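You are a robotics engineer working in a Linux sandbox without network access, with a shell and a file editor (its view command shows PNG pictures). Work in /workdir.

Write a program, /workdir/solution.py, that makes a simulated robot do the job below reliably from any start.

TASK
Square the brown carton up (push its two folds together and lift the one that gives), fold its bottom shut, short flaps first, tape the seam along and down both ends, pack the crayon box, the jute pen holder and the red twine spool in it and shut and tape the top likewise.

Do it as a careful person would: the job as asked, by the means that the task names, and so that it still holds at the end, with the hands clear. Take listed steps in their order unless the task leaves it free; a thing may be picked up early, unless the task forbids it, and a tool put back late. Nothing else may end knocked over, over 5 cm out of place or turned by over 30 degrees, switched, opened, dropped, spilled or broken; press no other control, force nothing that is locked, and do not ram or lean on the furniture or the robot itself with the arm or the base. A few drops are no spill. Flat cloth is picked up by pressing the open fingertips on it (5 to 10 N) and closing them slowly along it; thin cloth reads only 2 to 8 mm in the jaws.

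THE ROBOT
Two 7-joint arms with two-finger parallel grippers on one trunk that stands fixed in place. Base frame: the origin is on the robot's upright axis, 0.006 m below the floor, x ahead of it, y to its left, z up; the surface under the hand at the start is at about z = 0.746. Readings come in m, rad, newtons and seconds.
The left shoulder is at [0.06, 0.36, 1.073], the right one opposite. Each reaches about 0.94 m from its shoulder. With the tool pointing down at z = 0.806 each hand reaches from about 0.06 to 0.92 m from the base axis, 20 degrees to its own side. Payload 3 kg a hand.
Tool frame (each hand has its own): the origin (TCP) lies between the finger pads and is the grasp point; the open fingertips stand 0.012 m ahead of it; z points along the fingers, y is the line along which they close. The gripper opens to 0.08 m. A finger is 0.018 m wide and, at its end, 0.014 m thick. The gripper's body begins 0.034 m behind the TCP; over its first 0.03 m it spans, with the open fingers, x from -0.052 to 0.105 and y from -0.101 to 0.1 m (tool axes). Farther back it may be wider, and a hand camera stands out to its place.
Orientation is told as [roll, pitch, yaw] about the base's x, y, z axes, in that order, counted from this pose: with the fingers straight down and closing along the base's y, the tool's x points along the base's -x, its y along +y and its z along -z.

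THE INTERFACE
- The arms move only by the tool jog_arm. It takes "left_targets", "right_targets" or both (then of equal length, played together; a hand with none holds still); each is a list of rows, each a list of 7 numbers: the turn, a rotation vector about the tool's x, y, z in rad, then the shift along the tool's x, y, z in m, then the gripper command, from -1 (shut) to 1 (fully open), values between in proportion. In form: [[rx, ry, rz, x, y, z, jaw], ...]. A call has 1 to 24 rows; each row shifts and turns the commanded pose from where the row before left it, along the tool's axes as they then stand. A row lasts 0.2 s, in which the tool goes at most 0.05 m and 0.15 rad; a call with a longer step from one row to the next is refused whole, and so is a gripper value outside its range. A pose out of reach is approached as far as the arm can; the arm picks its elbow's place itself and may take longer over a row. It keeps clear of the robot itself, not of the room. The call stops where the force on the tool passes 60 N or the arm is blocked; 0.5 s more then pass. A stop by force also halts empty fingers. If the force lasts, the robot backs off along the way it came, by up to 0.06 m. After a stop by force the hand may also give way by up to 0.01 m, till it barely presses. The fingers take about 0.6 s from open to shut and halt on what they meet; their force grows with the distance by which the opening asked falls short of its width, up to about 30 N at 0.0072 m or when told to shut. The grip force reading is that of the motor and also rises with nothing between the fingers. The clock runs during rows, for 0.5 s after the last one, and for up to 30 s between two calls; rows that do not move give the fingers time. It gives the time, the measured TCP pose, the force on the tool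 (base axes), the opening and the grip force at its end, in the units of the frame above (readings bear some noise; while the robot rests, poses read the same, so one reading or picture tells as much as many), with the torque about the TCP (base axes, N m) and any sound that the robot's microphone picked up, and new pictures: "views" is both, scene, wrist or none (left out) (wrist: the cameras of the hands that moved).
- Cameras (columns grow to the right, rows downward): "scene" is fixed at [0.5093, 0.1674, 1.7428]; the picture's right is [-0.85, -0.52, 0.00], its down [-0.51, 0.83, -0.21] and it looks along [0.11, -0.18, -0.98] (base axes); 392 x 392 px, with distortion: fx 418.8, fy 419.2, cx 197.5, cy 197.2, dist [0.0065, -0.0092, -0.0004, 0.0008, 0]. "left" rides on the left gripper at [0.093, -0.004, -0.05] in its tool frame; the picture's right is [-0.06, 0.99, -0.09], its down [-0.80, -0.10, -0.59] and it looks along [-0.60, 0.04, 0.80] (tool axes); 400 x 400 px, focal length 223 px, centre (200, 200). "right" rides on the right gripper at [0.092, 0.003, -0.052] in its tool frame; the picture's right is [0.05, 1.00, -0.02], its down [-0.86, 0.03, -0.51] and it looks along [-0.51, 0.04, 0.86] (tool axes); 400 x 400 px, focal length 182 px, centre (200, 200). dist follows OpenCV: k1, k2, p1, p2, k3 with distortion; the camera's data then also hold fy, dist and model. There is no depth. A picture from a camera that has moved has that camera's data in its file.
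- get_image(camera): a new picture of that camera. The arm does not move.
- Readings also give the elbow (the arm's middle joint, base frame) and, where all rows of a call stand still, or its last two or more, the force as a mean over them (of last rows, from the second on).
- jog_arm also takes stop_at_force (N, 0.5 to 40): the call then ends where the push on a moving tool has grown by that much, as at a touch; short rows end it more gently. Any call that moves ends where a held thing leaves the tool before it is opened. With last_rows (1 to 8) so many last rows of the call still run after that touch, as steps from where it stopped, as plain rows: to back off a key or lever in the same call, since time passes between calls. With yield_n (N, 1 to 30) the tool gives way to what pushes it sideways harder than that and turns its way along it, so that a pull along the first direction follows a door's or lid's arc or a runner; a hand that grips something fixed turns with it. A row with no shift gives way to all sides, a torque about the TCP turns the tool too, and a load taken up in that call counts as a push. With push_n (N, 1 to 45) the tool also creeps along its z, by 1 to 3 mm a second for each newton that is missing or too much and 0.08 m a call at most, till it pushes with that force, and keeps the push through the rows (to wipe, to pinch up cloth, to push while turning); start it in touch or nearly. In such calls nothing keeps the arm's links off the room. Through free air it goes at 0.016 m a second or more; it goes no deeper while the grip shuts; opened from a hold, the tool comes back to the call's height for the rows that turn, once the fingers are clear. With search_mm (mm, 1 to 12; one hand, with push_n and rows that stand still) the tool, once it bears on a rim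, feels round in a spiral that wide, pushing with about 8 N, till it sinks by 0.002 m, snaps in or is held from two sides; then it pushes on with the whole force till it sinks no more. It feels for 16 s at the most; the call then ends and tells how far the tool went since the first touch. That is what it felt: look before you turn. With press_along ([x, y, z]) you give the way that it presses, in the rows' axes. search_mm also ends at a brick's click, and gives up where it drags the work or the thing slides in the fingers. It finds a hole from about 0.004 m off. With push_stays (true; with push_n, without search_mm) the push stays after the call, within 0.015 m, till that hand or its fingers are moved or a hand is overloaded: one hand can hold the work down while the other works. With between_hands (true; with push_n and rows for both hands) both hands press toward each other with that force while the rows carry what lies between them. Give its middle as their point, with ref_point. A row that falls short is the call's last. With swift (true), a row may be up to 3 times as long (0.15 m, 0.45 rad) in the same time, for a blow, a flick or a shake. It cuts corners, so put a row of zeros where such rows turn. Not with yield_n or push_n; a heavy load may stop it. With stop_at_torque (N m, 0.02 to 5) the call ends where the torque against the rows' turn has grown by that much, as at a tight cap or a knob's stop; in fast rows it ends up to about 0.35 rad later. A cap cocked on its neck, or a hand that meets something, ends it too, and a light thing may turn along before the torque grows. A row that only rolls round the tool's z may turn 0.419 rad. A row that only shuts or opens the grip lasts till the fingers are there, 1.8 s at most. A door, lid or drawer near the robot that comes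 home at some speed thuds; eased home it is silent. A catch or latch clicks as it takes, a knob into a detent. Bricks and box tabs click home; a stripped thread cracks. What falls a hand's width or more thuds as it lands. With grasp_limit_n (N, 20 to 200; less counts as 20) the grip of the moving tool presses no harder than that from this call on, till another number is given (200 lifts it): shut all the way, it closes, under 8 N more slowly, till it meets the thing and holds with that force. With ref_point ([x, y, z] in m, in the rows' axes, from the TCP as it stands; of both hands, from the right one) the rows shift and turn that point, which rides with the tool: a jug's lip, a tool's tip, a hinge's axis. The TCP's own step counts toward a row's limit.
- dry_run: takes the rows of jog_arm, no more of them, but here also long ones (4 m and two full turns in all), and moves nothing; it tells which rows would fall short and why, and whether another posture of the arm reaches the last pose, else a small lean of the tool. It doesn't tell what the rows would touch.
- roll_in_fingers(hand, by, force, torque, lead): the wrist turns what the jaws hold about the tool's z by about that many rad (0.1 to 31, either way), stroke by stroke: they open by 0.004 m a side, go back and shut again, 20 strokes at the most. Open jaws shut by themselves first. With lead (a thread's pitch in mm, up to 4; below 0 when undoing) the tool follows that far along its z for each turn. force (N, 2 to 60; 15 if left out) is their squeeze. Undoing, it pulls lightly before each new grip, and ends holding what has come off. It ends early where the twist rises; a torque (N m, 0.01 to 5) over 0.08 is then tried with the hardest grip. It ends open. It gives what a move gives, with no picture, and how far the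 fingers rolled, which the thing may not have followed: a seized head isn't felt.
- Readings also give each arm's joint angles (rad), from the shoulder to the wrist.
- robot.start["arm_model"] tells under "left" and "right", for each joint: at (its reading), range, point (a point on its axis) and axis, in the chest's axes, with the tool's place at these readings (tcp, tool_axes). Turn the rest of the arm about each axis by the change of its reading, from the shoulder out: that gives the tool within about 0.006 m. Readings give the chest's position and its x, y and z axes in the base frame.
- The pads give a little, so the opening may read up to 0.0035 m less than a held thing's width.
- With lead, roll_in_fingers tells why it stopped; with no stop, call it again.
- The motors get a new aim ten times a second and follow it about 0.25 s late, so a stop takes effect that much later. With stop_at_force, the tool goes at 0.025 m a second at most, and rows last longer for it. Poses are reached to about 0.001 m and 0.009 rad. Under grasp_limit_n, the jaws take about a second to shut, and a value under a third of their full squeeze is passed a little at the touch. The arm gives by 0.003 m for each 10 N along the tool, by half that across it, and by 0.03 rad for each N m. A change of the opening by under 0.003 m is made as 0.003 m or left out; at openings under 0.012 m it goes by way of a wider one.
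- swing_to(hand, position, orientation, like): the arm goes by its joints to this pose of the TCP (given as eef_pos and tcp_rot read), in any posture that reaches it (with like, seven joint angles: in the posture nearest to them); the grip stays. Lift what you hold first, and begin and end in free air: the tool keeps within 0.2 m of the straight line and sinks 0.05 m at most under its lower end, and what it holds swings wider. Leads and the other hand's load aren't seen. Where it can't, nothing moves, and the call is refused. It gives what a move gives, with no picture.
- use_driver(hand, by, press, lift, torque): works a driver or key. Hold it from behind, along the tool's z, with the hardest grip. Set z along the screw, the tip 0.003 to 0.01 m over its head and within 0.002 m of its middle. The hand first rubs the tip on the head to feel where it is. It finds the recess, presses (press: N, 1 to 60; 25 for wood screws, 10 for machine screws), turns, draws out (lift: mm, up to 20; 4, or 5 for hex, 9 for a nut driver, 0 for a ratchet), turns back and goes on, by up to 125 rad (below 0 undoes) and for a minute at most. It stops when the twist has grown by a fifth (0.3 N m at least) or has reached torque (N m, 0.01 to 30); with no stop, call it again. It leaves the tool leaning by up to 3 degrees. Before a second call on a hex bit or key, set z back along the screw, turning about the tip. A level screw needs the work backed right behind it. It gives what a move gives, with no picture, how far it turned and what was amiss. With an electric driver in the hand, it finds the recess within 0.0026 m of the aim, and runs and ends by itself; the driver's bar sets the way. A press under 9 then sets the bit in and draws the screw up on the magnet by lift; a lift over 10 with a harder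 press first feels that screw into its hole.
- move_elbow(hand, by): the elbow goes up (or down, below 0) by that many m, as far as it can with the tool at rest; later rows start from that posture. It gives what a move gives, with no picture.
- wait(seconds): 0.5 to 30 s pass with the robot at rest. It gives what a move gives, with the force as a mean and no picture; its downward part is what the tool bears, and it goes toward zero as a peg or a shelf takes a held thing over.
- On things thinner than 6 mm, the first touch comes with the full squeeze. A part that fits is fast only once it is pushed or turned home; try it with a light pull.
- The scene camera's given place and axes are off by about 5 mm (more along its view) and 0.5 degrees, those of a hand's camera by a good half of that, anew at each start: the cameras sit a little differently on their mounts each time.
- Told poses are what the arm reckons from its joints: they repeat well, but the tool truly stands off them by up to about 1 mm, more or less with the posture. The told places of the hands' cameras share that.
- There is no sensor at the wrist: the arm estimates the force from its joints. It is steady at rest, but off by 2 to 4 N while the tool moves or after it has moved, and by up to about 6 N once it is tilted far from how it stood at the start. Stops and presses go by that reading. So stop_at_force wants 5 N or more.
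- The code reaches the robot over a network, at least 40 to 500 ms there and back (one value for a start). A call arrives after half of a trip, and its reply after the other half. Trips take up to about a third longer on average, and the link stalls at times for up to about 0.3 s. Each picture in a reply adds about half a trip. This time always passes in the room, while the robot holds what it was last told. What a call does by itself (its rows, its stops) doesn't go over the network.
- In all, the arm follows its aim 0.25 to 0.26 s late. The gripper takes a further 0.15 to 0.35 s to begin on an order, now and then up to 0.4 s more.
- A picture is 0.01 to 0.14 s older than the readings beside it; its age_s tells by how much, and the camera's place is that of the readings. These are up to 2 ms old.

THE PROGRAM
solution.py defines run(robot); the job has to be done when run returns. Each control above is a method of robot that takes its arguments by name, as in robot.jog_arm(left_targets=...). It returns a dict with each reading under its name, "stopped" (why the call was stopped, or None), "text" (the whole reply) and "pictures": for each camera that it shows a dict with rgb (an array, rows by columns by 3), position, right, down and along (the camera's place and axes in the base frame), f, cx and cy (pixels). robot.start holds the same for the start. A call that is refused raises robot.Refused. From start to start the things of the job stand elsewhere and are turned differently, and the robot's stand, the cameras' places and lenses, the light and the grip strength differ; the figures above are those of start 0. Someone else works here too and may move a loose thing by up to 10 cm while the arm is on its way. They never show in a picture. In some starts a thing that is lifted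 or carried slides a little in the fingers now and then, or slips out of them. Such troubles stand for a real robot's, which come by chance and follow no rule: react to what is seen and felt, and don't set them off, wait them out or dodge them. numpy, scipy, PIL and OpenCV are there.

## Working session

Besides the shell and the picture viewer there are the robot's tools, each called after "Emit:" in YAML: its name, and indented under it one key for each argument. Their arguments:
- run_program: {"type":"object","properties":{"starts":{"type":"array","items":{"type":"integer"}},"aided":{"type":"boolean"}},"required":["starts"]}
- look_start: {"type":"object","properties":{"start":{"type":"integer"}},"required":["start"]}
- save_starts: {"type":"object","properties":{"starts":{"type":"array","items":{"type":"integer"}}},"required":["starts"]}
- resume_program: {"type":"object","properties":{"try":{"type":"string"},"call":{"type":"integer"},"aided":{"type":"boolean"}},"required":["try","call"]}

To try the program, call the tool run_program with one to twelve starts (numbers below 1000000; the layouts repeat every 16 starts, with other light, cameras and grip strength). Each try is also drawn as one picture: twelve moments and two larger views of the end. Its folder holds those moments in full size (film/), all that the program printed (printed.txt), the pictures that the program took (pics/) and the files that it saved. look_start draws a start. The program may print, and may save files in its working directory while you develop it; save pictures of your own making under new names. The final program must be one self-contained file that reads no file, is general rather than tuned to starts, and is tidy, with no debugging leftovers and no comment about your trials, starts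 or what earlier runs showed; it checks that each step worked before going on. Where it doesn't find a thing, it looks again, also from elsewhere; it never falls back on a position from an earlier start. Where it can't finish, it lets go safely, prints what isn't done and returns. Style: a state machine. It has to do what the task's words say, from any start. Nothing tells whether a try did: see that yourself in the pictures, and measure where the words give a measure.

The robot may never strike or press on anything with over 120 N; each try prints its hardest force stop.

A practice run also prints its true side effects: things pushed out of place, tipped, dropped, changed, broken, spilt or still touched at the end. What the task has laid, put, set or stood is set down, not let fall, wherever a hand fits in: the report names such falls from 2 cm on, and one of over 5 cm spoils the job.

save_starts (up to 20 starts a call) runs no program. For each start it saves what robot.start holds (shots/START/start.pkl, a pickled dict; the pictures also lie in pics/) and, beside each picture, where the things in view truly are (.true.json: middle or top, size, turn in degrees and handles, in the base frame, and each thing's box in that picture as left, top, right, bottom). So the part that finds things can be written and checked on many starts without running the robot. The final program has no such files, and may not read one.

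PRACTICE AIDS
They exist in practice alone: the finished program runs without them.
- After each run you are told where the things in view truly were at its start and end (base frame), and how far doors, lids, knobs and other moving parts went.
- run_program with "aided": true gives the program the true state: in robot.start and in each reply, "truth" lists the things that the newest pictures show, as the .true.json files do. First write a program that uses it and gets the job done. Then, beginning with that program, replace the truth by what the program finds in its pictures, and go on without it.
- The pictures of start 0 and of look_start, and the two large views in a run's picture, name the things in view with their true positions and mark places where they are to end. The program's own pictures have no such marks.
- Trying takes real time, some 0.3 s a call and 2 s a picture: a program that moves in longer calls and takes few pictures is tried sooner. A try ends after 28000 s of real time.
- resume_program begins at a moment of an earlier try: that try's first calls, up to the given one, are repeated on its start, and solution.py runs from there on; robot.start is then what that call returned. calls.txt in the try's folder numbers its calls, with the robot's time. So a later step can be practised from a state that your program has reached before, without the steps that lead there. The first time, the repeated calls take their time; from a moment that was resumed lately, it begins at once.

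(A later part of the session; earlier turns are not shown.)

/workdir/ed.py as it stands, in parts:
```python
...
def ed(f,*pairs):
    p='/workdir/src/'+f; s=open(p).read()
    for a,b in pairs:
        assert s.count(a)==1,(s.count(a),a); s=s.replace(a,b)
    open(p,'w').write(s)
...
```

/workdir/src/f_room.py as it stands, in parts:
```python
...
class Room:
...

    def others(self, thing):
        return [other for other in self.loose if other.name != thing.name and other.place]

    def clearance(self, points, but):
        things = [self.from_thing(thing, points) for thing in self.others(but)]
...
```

```bash
cd /workdir && cat src/b_vision.py src/c_shapes.py; cat sm.sh lg.sh dryall.sh ed.py build.py
```

```text
class View:
    """One picture with its camera, and the maps that shapes are matched against."""

    def __init__(self, picture, tool=None, mount_error=(0, 0, 0)):
        self.origin = np.float32(picture["position"])
        self.axes = np.float32([picture["right"], picture["down"], picture["along"]])
        self.focal = np.float32([picture["f"], picture.get("fy") or picture["f"]])
        self.centre = np.float32([picture["cx"], picture["cy"]]) - 0.5
        self.dist = picture.get("dist")
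        self.rgb = rgb = cv2.GaussianBlur(np.float32(picture["rgb"]), (0, 0), 0.8)
        gx, gy = (cv2.Scharr(np.log(rgb + 20), -1, *order) / 32 for order in ((1, 0), (0, 1)))
        slope = np.sqrt((gx * gx + gy * gy).sum(2)) + 1e-6
        busy = slope / (slope + 0.08)
        redness = (rgb[..., 0] - rgb[..., 1]) / (rgb[..., 0] + rgb[..., 1] + 10)
        maps = np.dstack([(gy * gy - gx * gx).sum(2) / slope ** 2 * busy, -2 * (gx * gy).sum(2) / slope ** 2 * busy,
                          np.clip((redness - 0.3) / 0.12, 0, 1), busy])
        self.free, self.maps = np.ones(slope.shape, np.float32), {0: maps}
        if tool is not None:
            self.origin += tool.axes @ mount_error
            self.hide_hand(tool)

    def hide(self, corners):
        """Leaves out the part of the picture that a body with these corners takes up."""
        cv2.fillConvexPoly(self.free, cv2.convexHull(np.int32(self.pixels(corners))), 0)
        self.maps = {0: self.maps[0] * self.free[..., None]}

    def hide_hand(self, tool):
        parts = [[(x, side * (tool.gap / 2 + y), z) for x in (-0.011, 0.011)
                  for y, z in ((-0.002, 0.013), (0.016, 0.013), (0.028, -0.04), (0.002, -0.04))] for side in (-1, 1)]
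        parts.append([(0.022, y, z) for y in (-0.1, 0.1) for z in (-0.033, -0.08)])
        for corners in parts:
            self.hide(tool.world(corners))

    def pixels(self, points):
        local = (np.float32(points) - self.origin) @ self.axes.T
        depth = np.maximum(local[..., 2], 0.01)
        x, y = local[..., 0] / depth, local[..., 1] / depth
        if self.dist is not None:
            k1, k2, p1, p2, k3 = np.float32(self.dist)
            r = np.minimum(x * x + y * y, 1)
            gain = 1 + r * (k1 + r * (k2 + r * k3))
            x, y = x * gain + 2 * p1 * x * y + p2 * (r + 2 * x * x), y * gain + p1 * (r + 2 * y * y) + 2 * p2 * x * y
        return np.stack([x, y], -1) * self.focal + self.centre

    @staticmethod
    def sample(image, pixels):
        rows = np.clip(pixels, -9, 9999).reshape(-1, pixels.shape[-2], 2)
        return cv2.remap(image, rows, None, cv2.INTER_LINEAR).reshape(pixels.shape[:-1] + image.shape[2:])

    def blurred(self, blur):
        if blur not in self.maps:
            gain = np.hypot(1, blur / 1.5)
            self.maps[blur] = cv2.GaussianBlur(self.maps[0], (0, 0), blur) * np.float32([gain, gain, 1, 1])
        return self.maps[blur]

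    def response(self, points, lines, tints, blur=0):
        """For each probe: how well the picture bears it out, and whether it is in view."""
        pixels = self.pixels(points)
        step = self.pixels(points + 0.002 * lines) - pixels
        dx, dy = step[..., 0], step[..., 1]
        seen = self.sample(self.blurred(blur), pixels)
        edge = (seen[..., 0] * (dx * dx - dy * dy) + seen[..., 1] * 2 * dx * dy) / (dx * dx + dy * dy + 1e-3)
        return edge + (seen[..., 2:] * tints).sum(-1), self.sample(self.free, pixels)


# A shape is an array of probes: a point, the direction of an edge there, and weights for redness and for texture.

def edges(corners, spacing, closed=False):
    corners = np.array(corners, float)
    probes = []
    for a, b in zip(corners, np.roll(corners, -1, 0) if closed else corners[1:]):
        count = max(1, round(np.linalg.norm(b - a) / spacing))
        part = np.zeros((count, 8))
        part[:, :3] = a + (b - a) * (np.arange(count)[:, None] + 0.5) / count
        part[:, 3:6] = unit(b - a)
        probes.append(part)
    return np.vstack(probes)


def circle(centre, radius, count):
    angles = np.arange(count) * 360 / count
    probes = np.zeros((count, 8))
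    probes[:, :3] = centre
    probes[:, :2] += radius * np.column_stack([cos(angles), sin(angles)])
    probes[:, 3:5] = np.column_stack([-sin(angles), cos(angles)])
    return probes


def oblong(x0, x1, y0, y1, z, spacing):
    return edges([(x0, y0, z), (x1, y0, z), (x1, y1, z), (x0, y1, z)], spacing, closed=True)


def tinted(probes, red=0.0, busy=0.0):
    probes[:, 3:] = (0, 0, 0, red, busy)
    return probes


def posed(probes, frame):
    return np.hstack([frame.world(probes[:, :3]), probes[:, 3:6] @ frame.axes.T, probes[:, 6:]])


def match(views, shape, place, blur=0, shifts=np.zeros((1, 3))):
    """The mean response to a shape (or a list of them, one a view) at a place, for each of the shifts."""
    total = weight = 0
    for view, probes in zip(views, shape if isinstance(shape, list) else [shape] * len(views)):
        if len(probes):
            points = np.float32(place.world(probes[:, :3]) + shifts[:, None])
            borne, seen = view.response(points, np.float32(probes[:, 3:6] @ place.axes.T), probes[:, 6:], blur)
            total, weight = total + borne.sum(-1), weight + 0.75 * seen.sum(-1) + 0.25 * len(probes)
    return np.zeros(len(shifts)) + total / (weight + 1)


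def square_grid(half_x, half_y, step):
    xs, ys = (np.arange(-round(half / step), round(half / step) + 1) * step for half in (half_x, half_y))
    return np.array([(x, y, 0) for x in xs for y in ys])


def scan(views, shape, around, shifts, yaws, blur, count=1):
    """The best few places, well apart, among the given shifts and turns of a place."""
    shifts = shifts @ around.axes.T
    scores = np.array([match(views, shape, around.moved(yaw=yaw), blur, shifts) for yaw in yaws])
    found = []
    for _ in range(count):
        i, j = np.unravel_index(scores.argmax(), scores.shape)
        found.append((scores[i, j], Place(around.point + shifts[j], around.yaw + yaws[i])))
        scores[max(0, i - 1):i + 2, np.linalg.norm(shifts - shifts[j], axis=1) < 0.025] = -9
    return found


def search(views, shape, around, shifts, step, yaw_span=0, yaw_step=1, seeds=12):
    """Coarse-to-fine search; gives (score, place) pairs, the best first."""
    pixel = np.mean([np.linalg.norm(view.origin - around.point) / view.focal[0] for view in views])
    blur = lambda size: round(0.5 * size / pixel)
    yaws = np.arange(-round(yaw_span / yaw_step), round(yaw_span / yaw_step) + 1) * yaw_step
    found = scan(views, shape, around, shifts, yaws, blur(step), seeds)
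    while step > 0.0008:
        step, yaw_step = step / 2, yaw_step / 2
        yaws = np.arange(-2, 3) * yaw_step if yaw_span else [0]
        found = [scan(views, shape, place, square_grid(2 * step, 2 * step, step), yaws, blur(step))[0]
                 for _, place in found]
        found = sorted(found, key=lambda pair: -pair[0])[:max(3, len(found) * 2 // 3)]
    return found


def polish(views, build, place, sizes, slack):
    """Refines a place together with the sizes that `build` takes, each within about its slack."""
    steps = np.r_[0.002, 0.002, 2, slack]

    def cost(change):
        x, y, yaw, *grown = change * steps
        return 0.01 * change[3:] @ change[3:] - match(views, build(*np.add(sizes, grown)), place.moved(x, y, yaw=yaw))[0]

    fits = [minimize(cost, np.zeros(len(steps)), method="Nelder-Mead", options=dict(
        initial_simplex=np.eye(len(steps) + 1, len(steps), -1) * reach, xatol=0.05, fatol=0.001)) for reach in (1, -1)]
    x, y, yaw, *grown = min(fits, key=lambda fit: fit.fun).x * steps
    return place.moved(x, y, yaw=yaw), np.add(sizes, grown)


TABLE_HALF, SILL = 0.615, 0.035
TABLE = edges([(0.6, -TABLE_HALF, 0), (0, -TABLE_HALF, 0), (0, TABLE_HALF, 0), (0.6, TABLE_HALF, 0)], 0.03)

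LEAFLET_HALF, LEAFLET_LEAN, LEAFLET_DEPTH, LEAFLET_TOP = 0.21, 0.152, 0.193, 0.265
LEAFLET = np.vstack([
    edges([(0, -LEAFLET_HALF, 0.002), (0, LEAFLET_HALF, 0.002)], 0.02),
    edges([(0, LEAFLET_HALF, 0.002), (LEAFLET_LEAN, LEAFLET_HALF, LEAFLET_TOP),
           (LEAFLET_LEAN, -LEAFLET_HALF, LEAFLET_TOP), (0, -LEAFLET_HALF, 0.002)], 0.03),
    tinted(edges([(0.035, -0.19, 0.06), (0.035, 0.19, 0.06)], 0.03), busy=1)])

# The flat carton about its middle: the folds lie at either end of y, the slots between the flaps nearer the left one.
FLAT_HALF, FLAT_DEPTH, FOLD_GRIP = 0.185, 0.13, -0.04
FLAT = np.vstack([
    edges([(-0.128, 0.186, 0.004), (-FLAT_DEPTH, 0.036, 0.009), (-FLAT_DEPTH, -0.184, 0.01),
           (FLAT_DEPTH, -0.184, 0.01), (FLAT_DEPTH, 0.036, 0.009), (0.128, 0.186, 0.004)], 0.02, closed=True),
    *(edges([(side * 0.06, 0.036, 0.009), (side * 0.12, 0.036, 0.009)], 0.012) for side in (-1, 1))])

# The tape gun about the point where it is gripped: x toward the roller, the roll on the side of y, its plate below.
GUN_HUB, GUN_ROLLER = vec(0.077, 0.026, 0.054), vec(0.184, -0.036, 0.054)
GUN_PLATE = edges([(0.185, -0.032, 0), (0.177, -0.044, 0), (0.008, -0.016, 0), (0.005, 0.038, 0), (0.104, 0.039, 0)], 0.015, True)
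GUN_HANDLE = np.vstack([
    edges([(0.02, 0.011, 0.036), (-0.109, 0.011, 0.036), (-0.109, -0.011, 0.036), (0.02, -0.011, 0.036)], 0.015),
    tinted(edges([(-0.1, 0, 0.036), (0.015, 0, 0.036)], 0.012), red=1),
    tinted(edges([(-0.01, 0.04, 0.03), (-0.13, 0.04, 0.03), (-0.13, -0.04, 0.03), (0.02, -0.04, 0.03)], 0.04), red=-1)])
GUN = np.vstack([circle(GUN_HUB, 0.037, 18), circle(GUN_HUB, 0.053, 12), circle(GUN_ROLLER, 0.01, 4),
                 tinted(circle(GUN_HUB, 0.025, 8), red=1), GUN_HANDLE])
GUN_FROM_BELOW = np.vstack([
    GUN_PLATE, tinted(oblong(0.02, 0.12, -0.012, 0.022, 0, 0.02), red=-1, busy=-1),
    *(circle((*GUN_HUB[:2], 0.004), radius, 24)[2:11] for radius in (0.037, 0.053)),
    tinted(circle((*GUN_HUB[:2], 0.004), 0.027, 36)[6:13], red=1),
    posed(GUN_HANDLE[GUN_HANDLE[:, 0] < 0], Frame(-0.01 * Z, np.eye(3)))])
GUN_EDGEWISE = np.vstack([
    GUN_PLATE, circle(GUN_HUB, 0.053, 16), edges([(0.01, 0, 0.012), (-0.109, 0, 0.012), (-0.109, 0, 0.045), (0.01, 0, 0.045)], 0.012),
    tinted(edges([(0, 0, 0.018), (-0.1, 0, 0.018), (-0.1, 0, 0.039), (0, 0, 0.039)], 0.014), red=1),
    tinted(edges([(-0.03, 0, -0.01), (-0.135, 0, -0.01), (-0.135, 0, 0.068), (-0.03, 0, 0.068)], 0.02), red=-1)])


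def spool_shape(radius=0.0245, height=0.043):
    top = vec(0, 0, height)
    return np.vstack([
        circle(top * 0.9, radius, 16), circle(top * 0.1, radius, 8), circle(top, 0.008, 12),
        tinted(circle(top, 0.017, 6), red=1), tinted(circle(top * 0.15, 0.016, 8), red=1),
        tinted(circle(top, 0.003, 6), red=-1), tinted(circle(top, 0.045, 8), red=-1)])


def holder_shape(radius=0.028, height=0.071):
    top = vec(0, 0, height)
    return np.vstack([
        circle(top, radius - 0.001, 12), circle(top, radius - 0.004, 16), circle(top * 0.03, radius, 8),
        tinted(circle(top, 0.014, 8), red=1), tinted(circle(top, 0.003, 6), red=1),
        tinted(circle(top * 0.05, 0.02, 6), red=-1), tinted(circle(top, radius + 0.007, 8), red=-1)])


def lying_shape(radius, height, red):
    """A spool (red) or a holder (not so) as seen from the side of its x."""
    def outline(margin, spacing):
        y, z = radius + margin, height + margin
        return edges([(0, -y, -margin), (0, y, -margin), (0, y, z), (0, -y, z)], spacing, closed=True)

    rims = np.vstack([circle((0, 0, z), radius, 16) for z in (0, height)])
    return np.vstack([rims[rims[:, 0] > 0.001], *(edges([(0, y, 0), (0, y, height)], 0.006) for y in (-radius, radius)),
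                      tinted(outline(-0.012, 0.01), red=1.5 * red - 0.5, busy=1 - red), tinted(outline(0.014, 0.025), -1, -1),
                      tinted(circle((0, 0, height - 0.003), 0.012, 4), red=1)])


def box_shape(half_length=0.05, half_width=0.025, height=0.024):
    def outline(margin, z, spacing):
        return oblong(-half_length - margin, half_length + margin, -half_width - margin, half_width + margin, z, spacing)

    return np.vstack([outline(0, height, 0.008), outline(0, 0, 0.025),
                      tinted(outline(-0.015, height, 0.012), red=-0.5, busy=1),
                      tinted(outline(0.025, height / 2, 0.03), busy=-1)])


PADS = np.vstack([edges([(0.0082, side * 0.042, 0.0105), (0.0082, side * 0.0495, 0.0105), (0.0082, side * 0.0495, -0.004),
                         (-0.0105, side * 0.0495, -0.004), (-0.0105, side * 0.043, -0.004)], 0.0015) for side in (-1, 1)])


def mount_error(shots):
    """How far a hand's camera sits off its told place (tool axes), from (view, tool) pairs of the open fingertips."""
    view, tool = shots[0]
    sight = tool_axes(tool.local(view.origin), Y)
    best = np.zeros(3)
    for step, count, blur in ((0.001, 9, 1), (0.0002, 5, 0)):
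        line = np.arange(-count, count + 1) * step
        shifts = best + np.stack(np.meshgrid(line, line, 2 * line), -1).reshape(-1, 3) @ sight.T
        best = shifts[sum(match([view], PADS, tool, blur, shifts @ tool.axes.T) for view, tool in shots).argmax()]
    return -best


# sm.sh N : summary of last N runs
for d in $(ls -d /workdir/runs/*|sort -V|tail -$1); do echo "# $(basename $d) parks $(grep -c ' park:.*' $d/log.txt) $(grep tape_contrast $d/log.txt | awk '{n=split($4,a,","); m=99; for(i=1;i<=11;i++) if(a[i]+0<m) m=a[i]; printf "[%s: %s %s,%s %s,%s]",$2,m,a[12],a[13],a[14],a[15]}') snaps $(grep -o snap $d/log.txt | wc -l)"; awk '{n=($1=="=="||$1==">")?$2:$1; if(n+0>0)c=n+0} /^(!!|EXC|[A-Za-z]*Error)/{print "   ",c,$0}' $d/log.txt | sed 's/; the commanded pose.*//' | cut -c1-130; done
# lg.sh RUN from to : log lines by call number
awk -v a=$2 -v b=$3 '{n=($1=="=="||$1==">")?$2:$1; if(n+0>0)c=n+0; if(c>=a&&c<=b)print}' /workdir/runs/$1*/log.txt | grep -v ' rest:.*g=80 *$' | sed 's/stops so far.*//; s/  */ /g; s/:[0-9]* |/ |/' | cut -c1-${4:-200}
cd /workdir; for n in ${@:-$(seq 0 15)}; do (OMP_NUM_THREADS=1 python3 dry.py $n > /tmp/dry$n.txt 2>&1) & done; wait; for n in ${@:-$(seq 0 15)}; do cat /tmp/dry$n.txt; done | sed 's/  */ /g; s/make_room //g; s/feel_table //' | cut -c1-520
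"""tiny edit helper: ed(file,(old,new),...) ; func(file,name,text) replaces a def"""
import re
def ed(f,*pairs):
    p='/workdir/src/'+f; s=open(p).read()
    for a,b in pairs:
        assert s.count(a)==1,(s.count(a),a); s=s.replace(a,b)
    open(p,'w').write(s)
def func(f,name,text):
    p='/workdir/src/'+f; s=open(p).read()
    ms=list(re.finditer(r'^( *)def '+name+r'\(.*\n(?:\n*\1 +.*\n)+',s,re.M)); assert len(ms)==1,(name,len(ms)); m=ms[0]
    text=text.strip('\n')
    open(p,'w').write(s[:m.start()]+(text+'\n'+s[m.end():] if text else s[m.end():].lstrip('\n')))
"""build.py final | build.py [stop=a,b] [from=runs/X/sNNN_state.pkl]"""
import sys,glob,base64,zlib,os
o=dict(a.split('=') if '=' in a else (a,1) for a in sys.argv[1:])
s=''.join(open(f).read() for f in sorted(glob.glob('/workdir/src/?_*.py')))
if 'final' not in o:
    r=None
    if 'from' in o: f=glob.glob(o['from'])[0]; r=(int(os.path.basename(f)[1:4]),base64.b64encode(zlib.compress(open(f,'rb').read())).decode()); print(f)
    s+=open('/workdir/src/dev.py').read()+f"RESUME={r!r}\nSTOP={str(o.get('stop','')).split(',')!r}\n"
if 'x' in o: s+=open(o['x']).read()
open('/workdir/solution.py','w').write(s); compile(s,'solution.py','exec')
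```

```bash
cd /workdir && python3 - <<'E'
from ed import *
ed('f_room.py',("""    def others(self, thing):
        return [other for other in self.loose if other.name != thing.name and other.place]

    def clearance(self, points, but):""","""    def others(self, thing=None):
        return [other for other in self.loose if other.place and not (thing and other.name == thing.name)]

    def clearance(self, points, but=None):"""))
E
python3 build.py && time bash dryall.sh; nproc
```

```text
# 0 work [554 -5 746]/-2; gun[ 502 -429 746]/-50; holder[694 387 746]/-3; spool[557 349 746]/-3; box[746 219 746]/-77;
# 1 work [544 -5 746]/-2; gun[ 536 -378 746]/-30; holder[508 448 746]/-2;
# 2 work [544 0 734]/-4; holder[471 270 734]/-5; spool[614 347 734]/-5; box[739 245 734]/-14;
# 3 work [580 9 734]/-8; gun[ 738 -322 734]/-30;
# 4 work [585 -15 726]/-8; gun[ 660 -423 726]/10; holder[507 262 726]/1;
# 5 work [539 0 742]/-6; gun[ 582 -511 742]/40; holder[473 275 742]/-3;
# 6 work [504 4 730]/-6; gun[ 441 -356 730]/-40; tape rq4=-1@lay_strip:18;
# 7 work [510 -10 734]/-10; gun[ 524 -362 734]/-10; holder[420 339 734]/-5; box[701 284 734]/77;
# 8 work [ 559 -265 734]/2; holder[ 747 -238 734]/-38; spool[ 735 -132 734]/-38; box[ 806 -380 734]/140; slide rq4=-5@slide:23; slide rq4=-5@rest:5 rq2=-5@rest:5; stand_up lsill=-22@roll_over:29; tip_on_end lsill=-28@roll_over:23; pack lwall=-0@make_way:3; pack lwall=-0@make_way:3 rsill=-14@approach:7; pack lwall=-0@make_way:3; tape rleaf=-24@lay_strip:8;
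# 9 work [454 44 742]/-4; gun[ 529 -502 742]/20; holder[601 379 742]/-5; spool[654 104 742]/-5; square lwall=-9@square:33 lsill=-1@square:33; stand_up lwall=-181@roll_over:23 lsill=-122@roll_over:23 lq3=-5@rest:5 lq2=-5@roll_over:23; fold_short lwall=-171@fold_short:14 lsill=-85@fold_short:14; turn_along lwall=-168@swivel:8 lsill=-88@swivel:8; fold_long lwall=-165@fold_long:6 lsill=-70@fold_long:6; tape lwall=-169@tape:3 lsill=-97@leave_seam:2; check_tape lwall=-153@rest:5 lsill=-86@rest:5; tip_on_end lwall=-178@ro
# 10 work [554 15 738]/-14; gun[ 697 -297 738]/-10;
# 11 work [565 -5 738]/-4; gun[ 688 -345 738]/20; holder[599 445 738]/4;
# 12 work [629 0 738]/-18; box[757 362 738]/54;
# 13 work [600 -20 742]/-12; holder[578 339 742]/-5; spool[713 342 742]/-5;
# 14 work [519 15 738]/0; gun[ 572 -359 738]/-10; stand_up lwall=-78@roll_over:23 lq2=-5@roll_over:23; fold_short lwall=-47@fold_short:14; turn_along lwall=-68@swivel:8; fold_long lwall=-41@fold_long:6; tape lwall=-68@tape:3 rq4=-1@lay_strip:18;
# 15 work [590 0 726]/-10; gun[ 666 -359 726]/10; spool[538 271 726]/-1;
2
real	0m45.062s
user	1m27.892s
sys	0m1.429s
```

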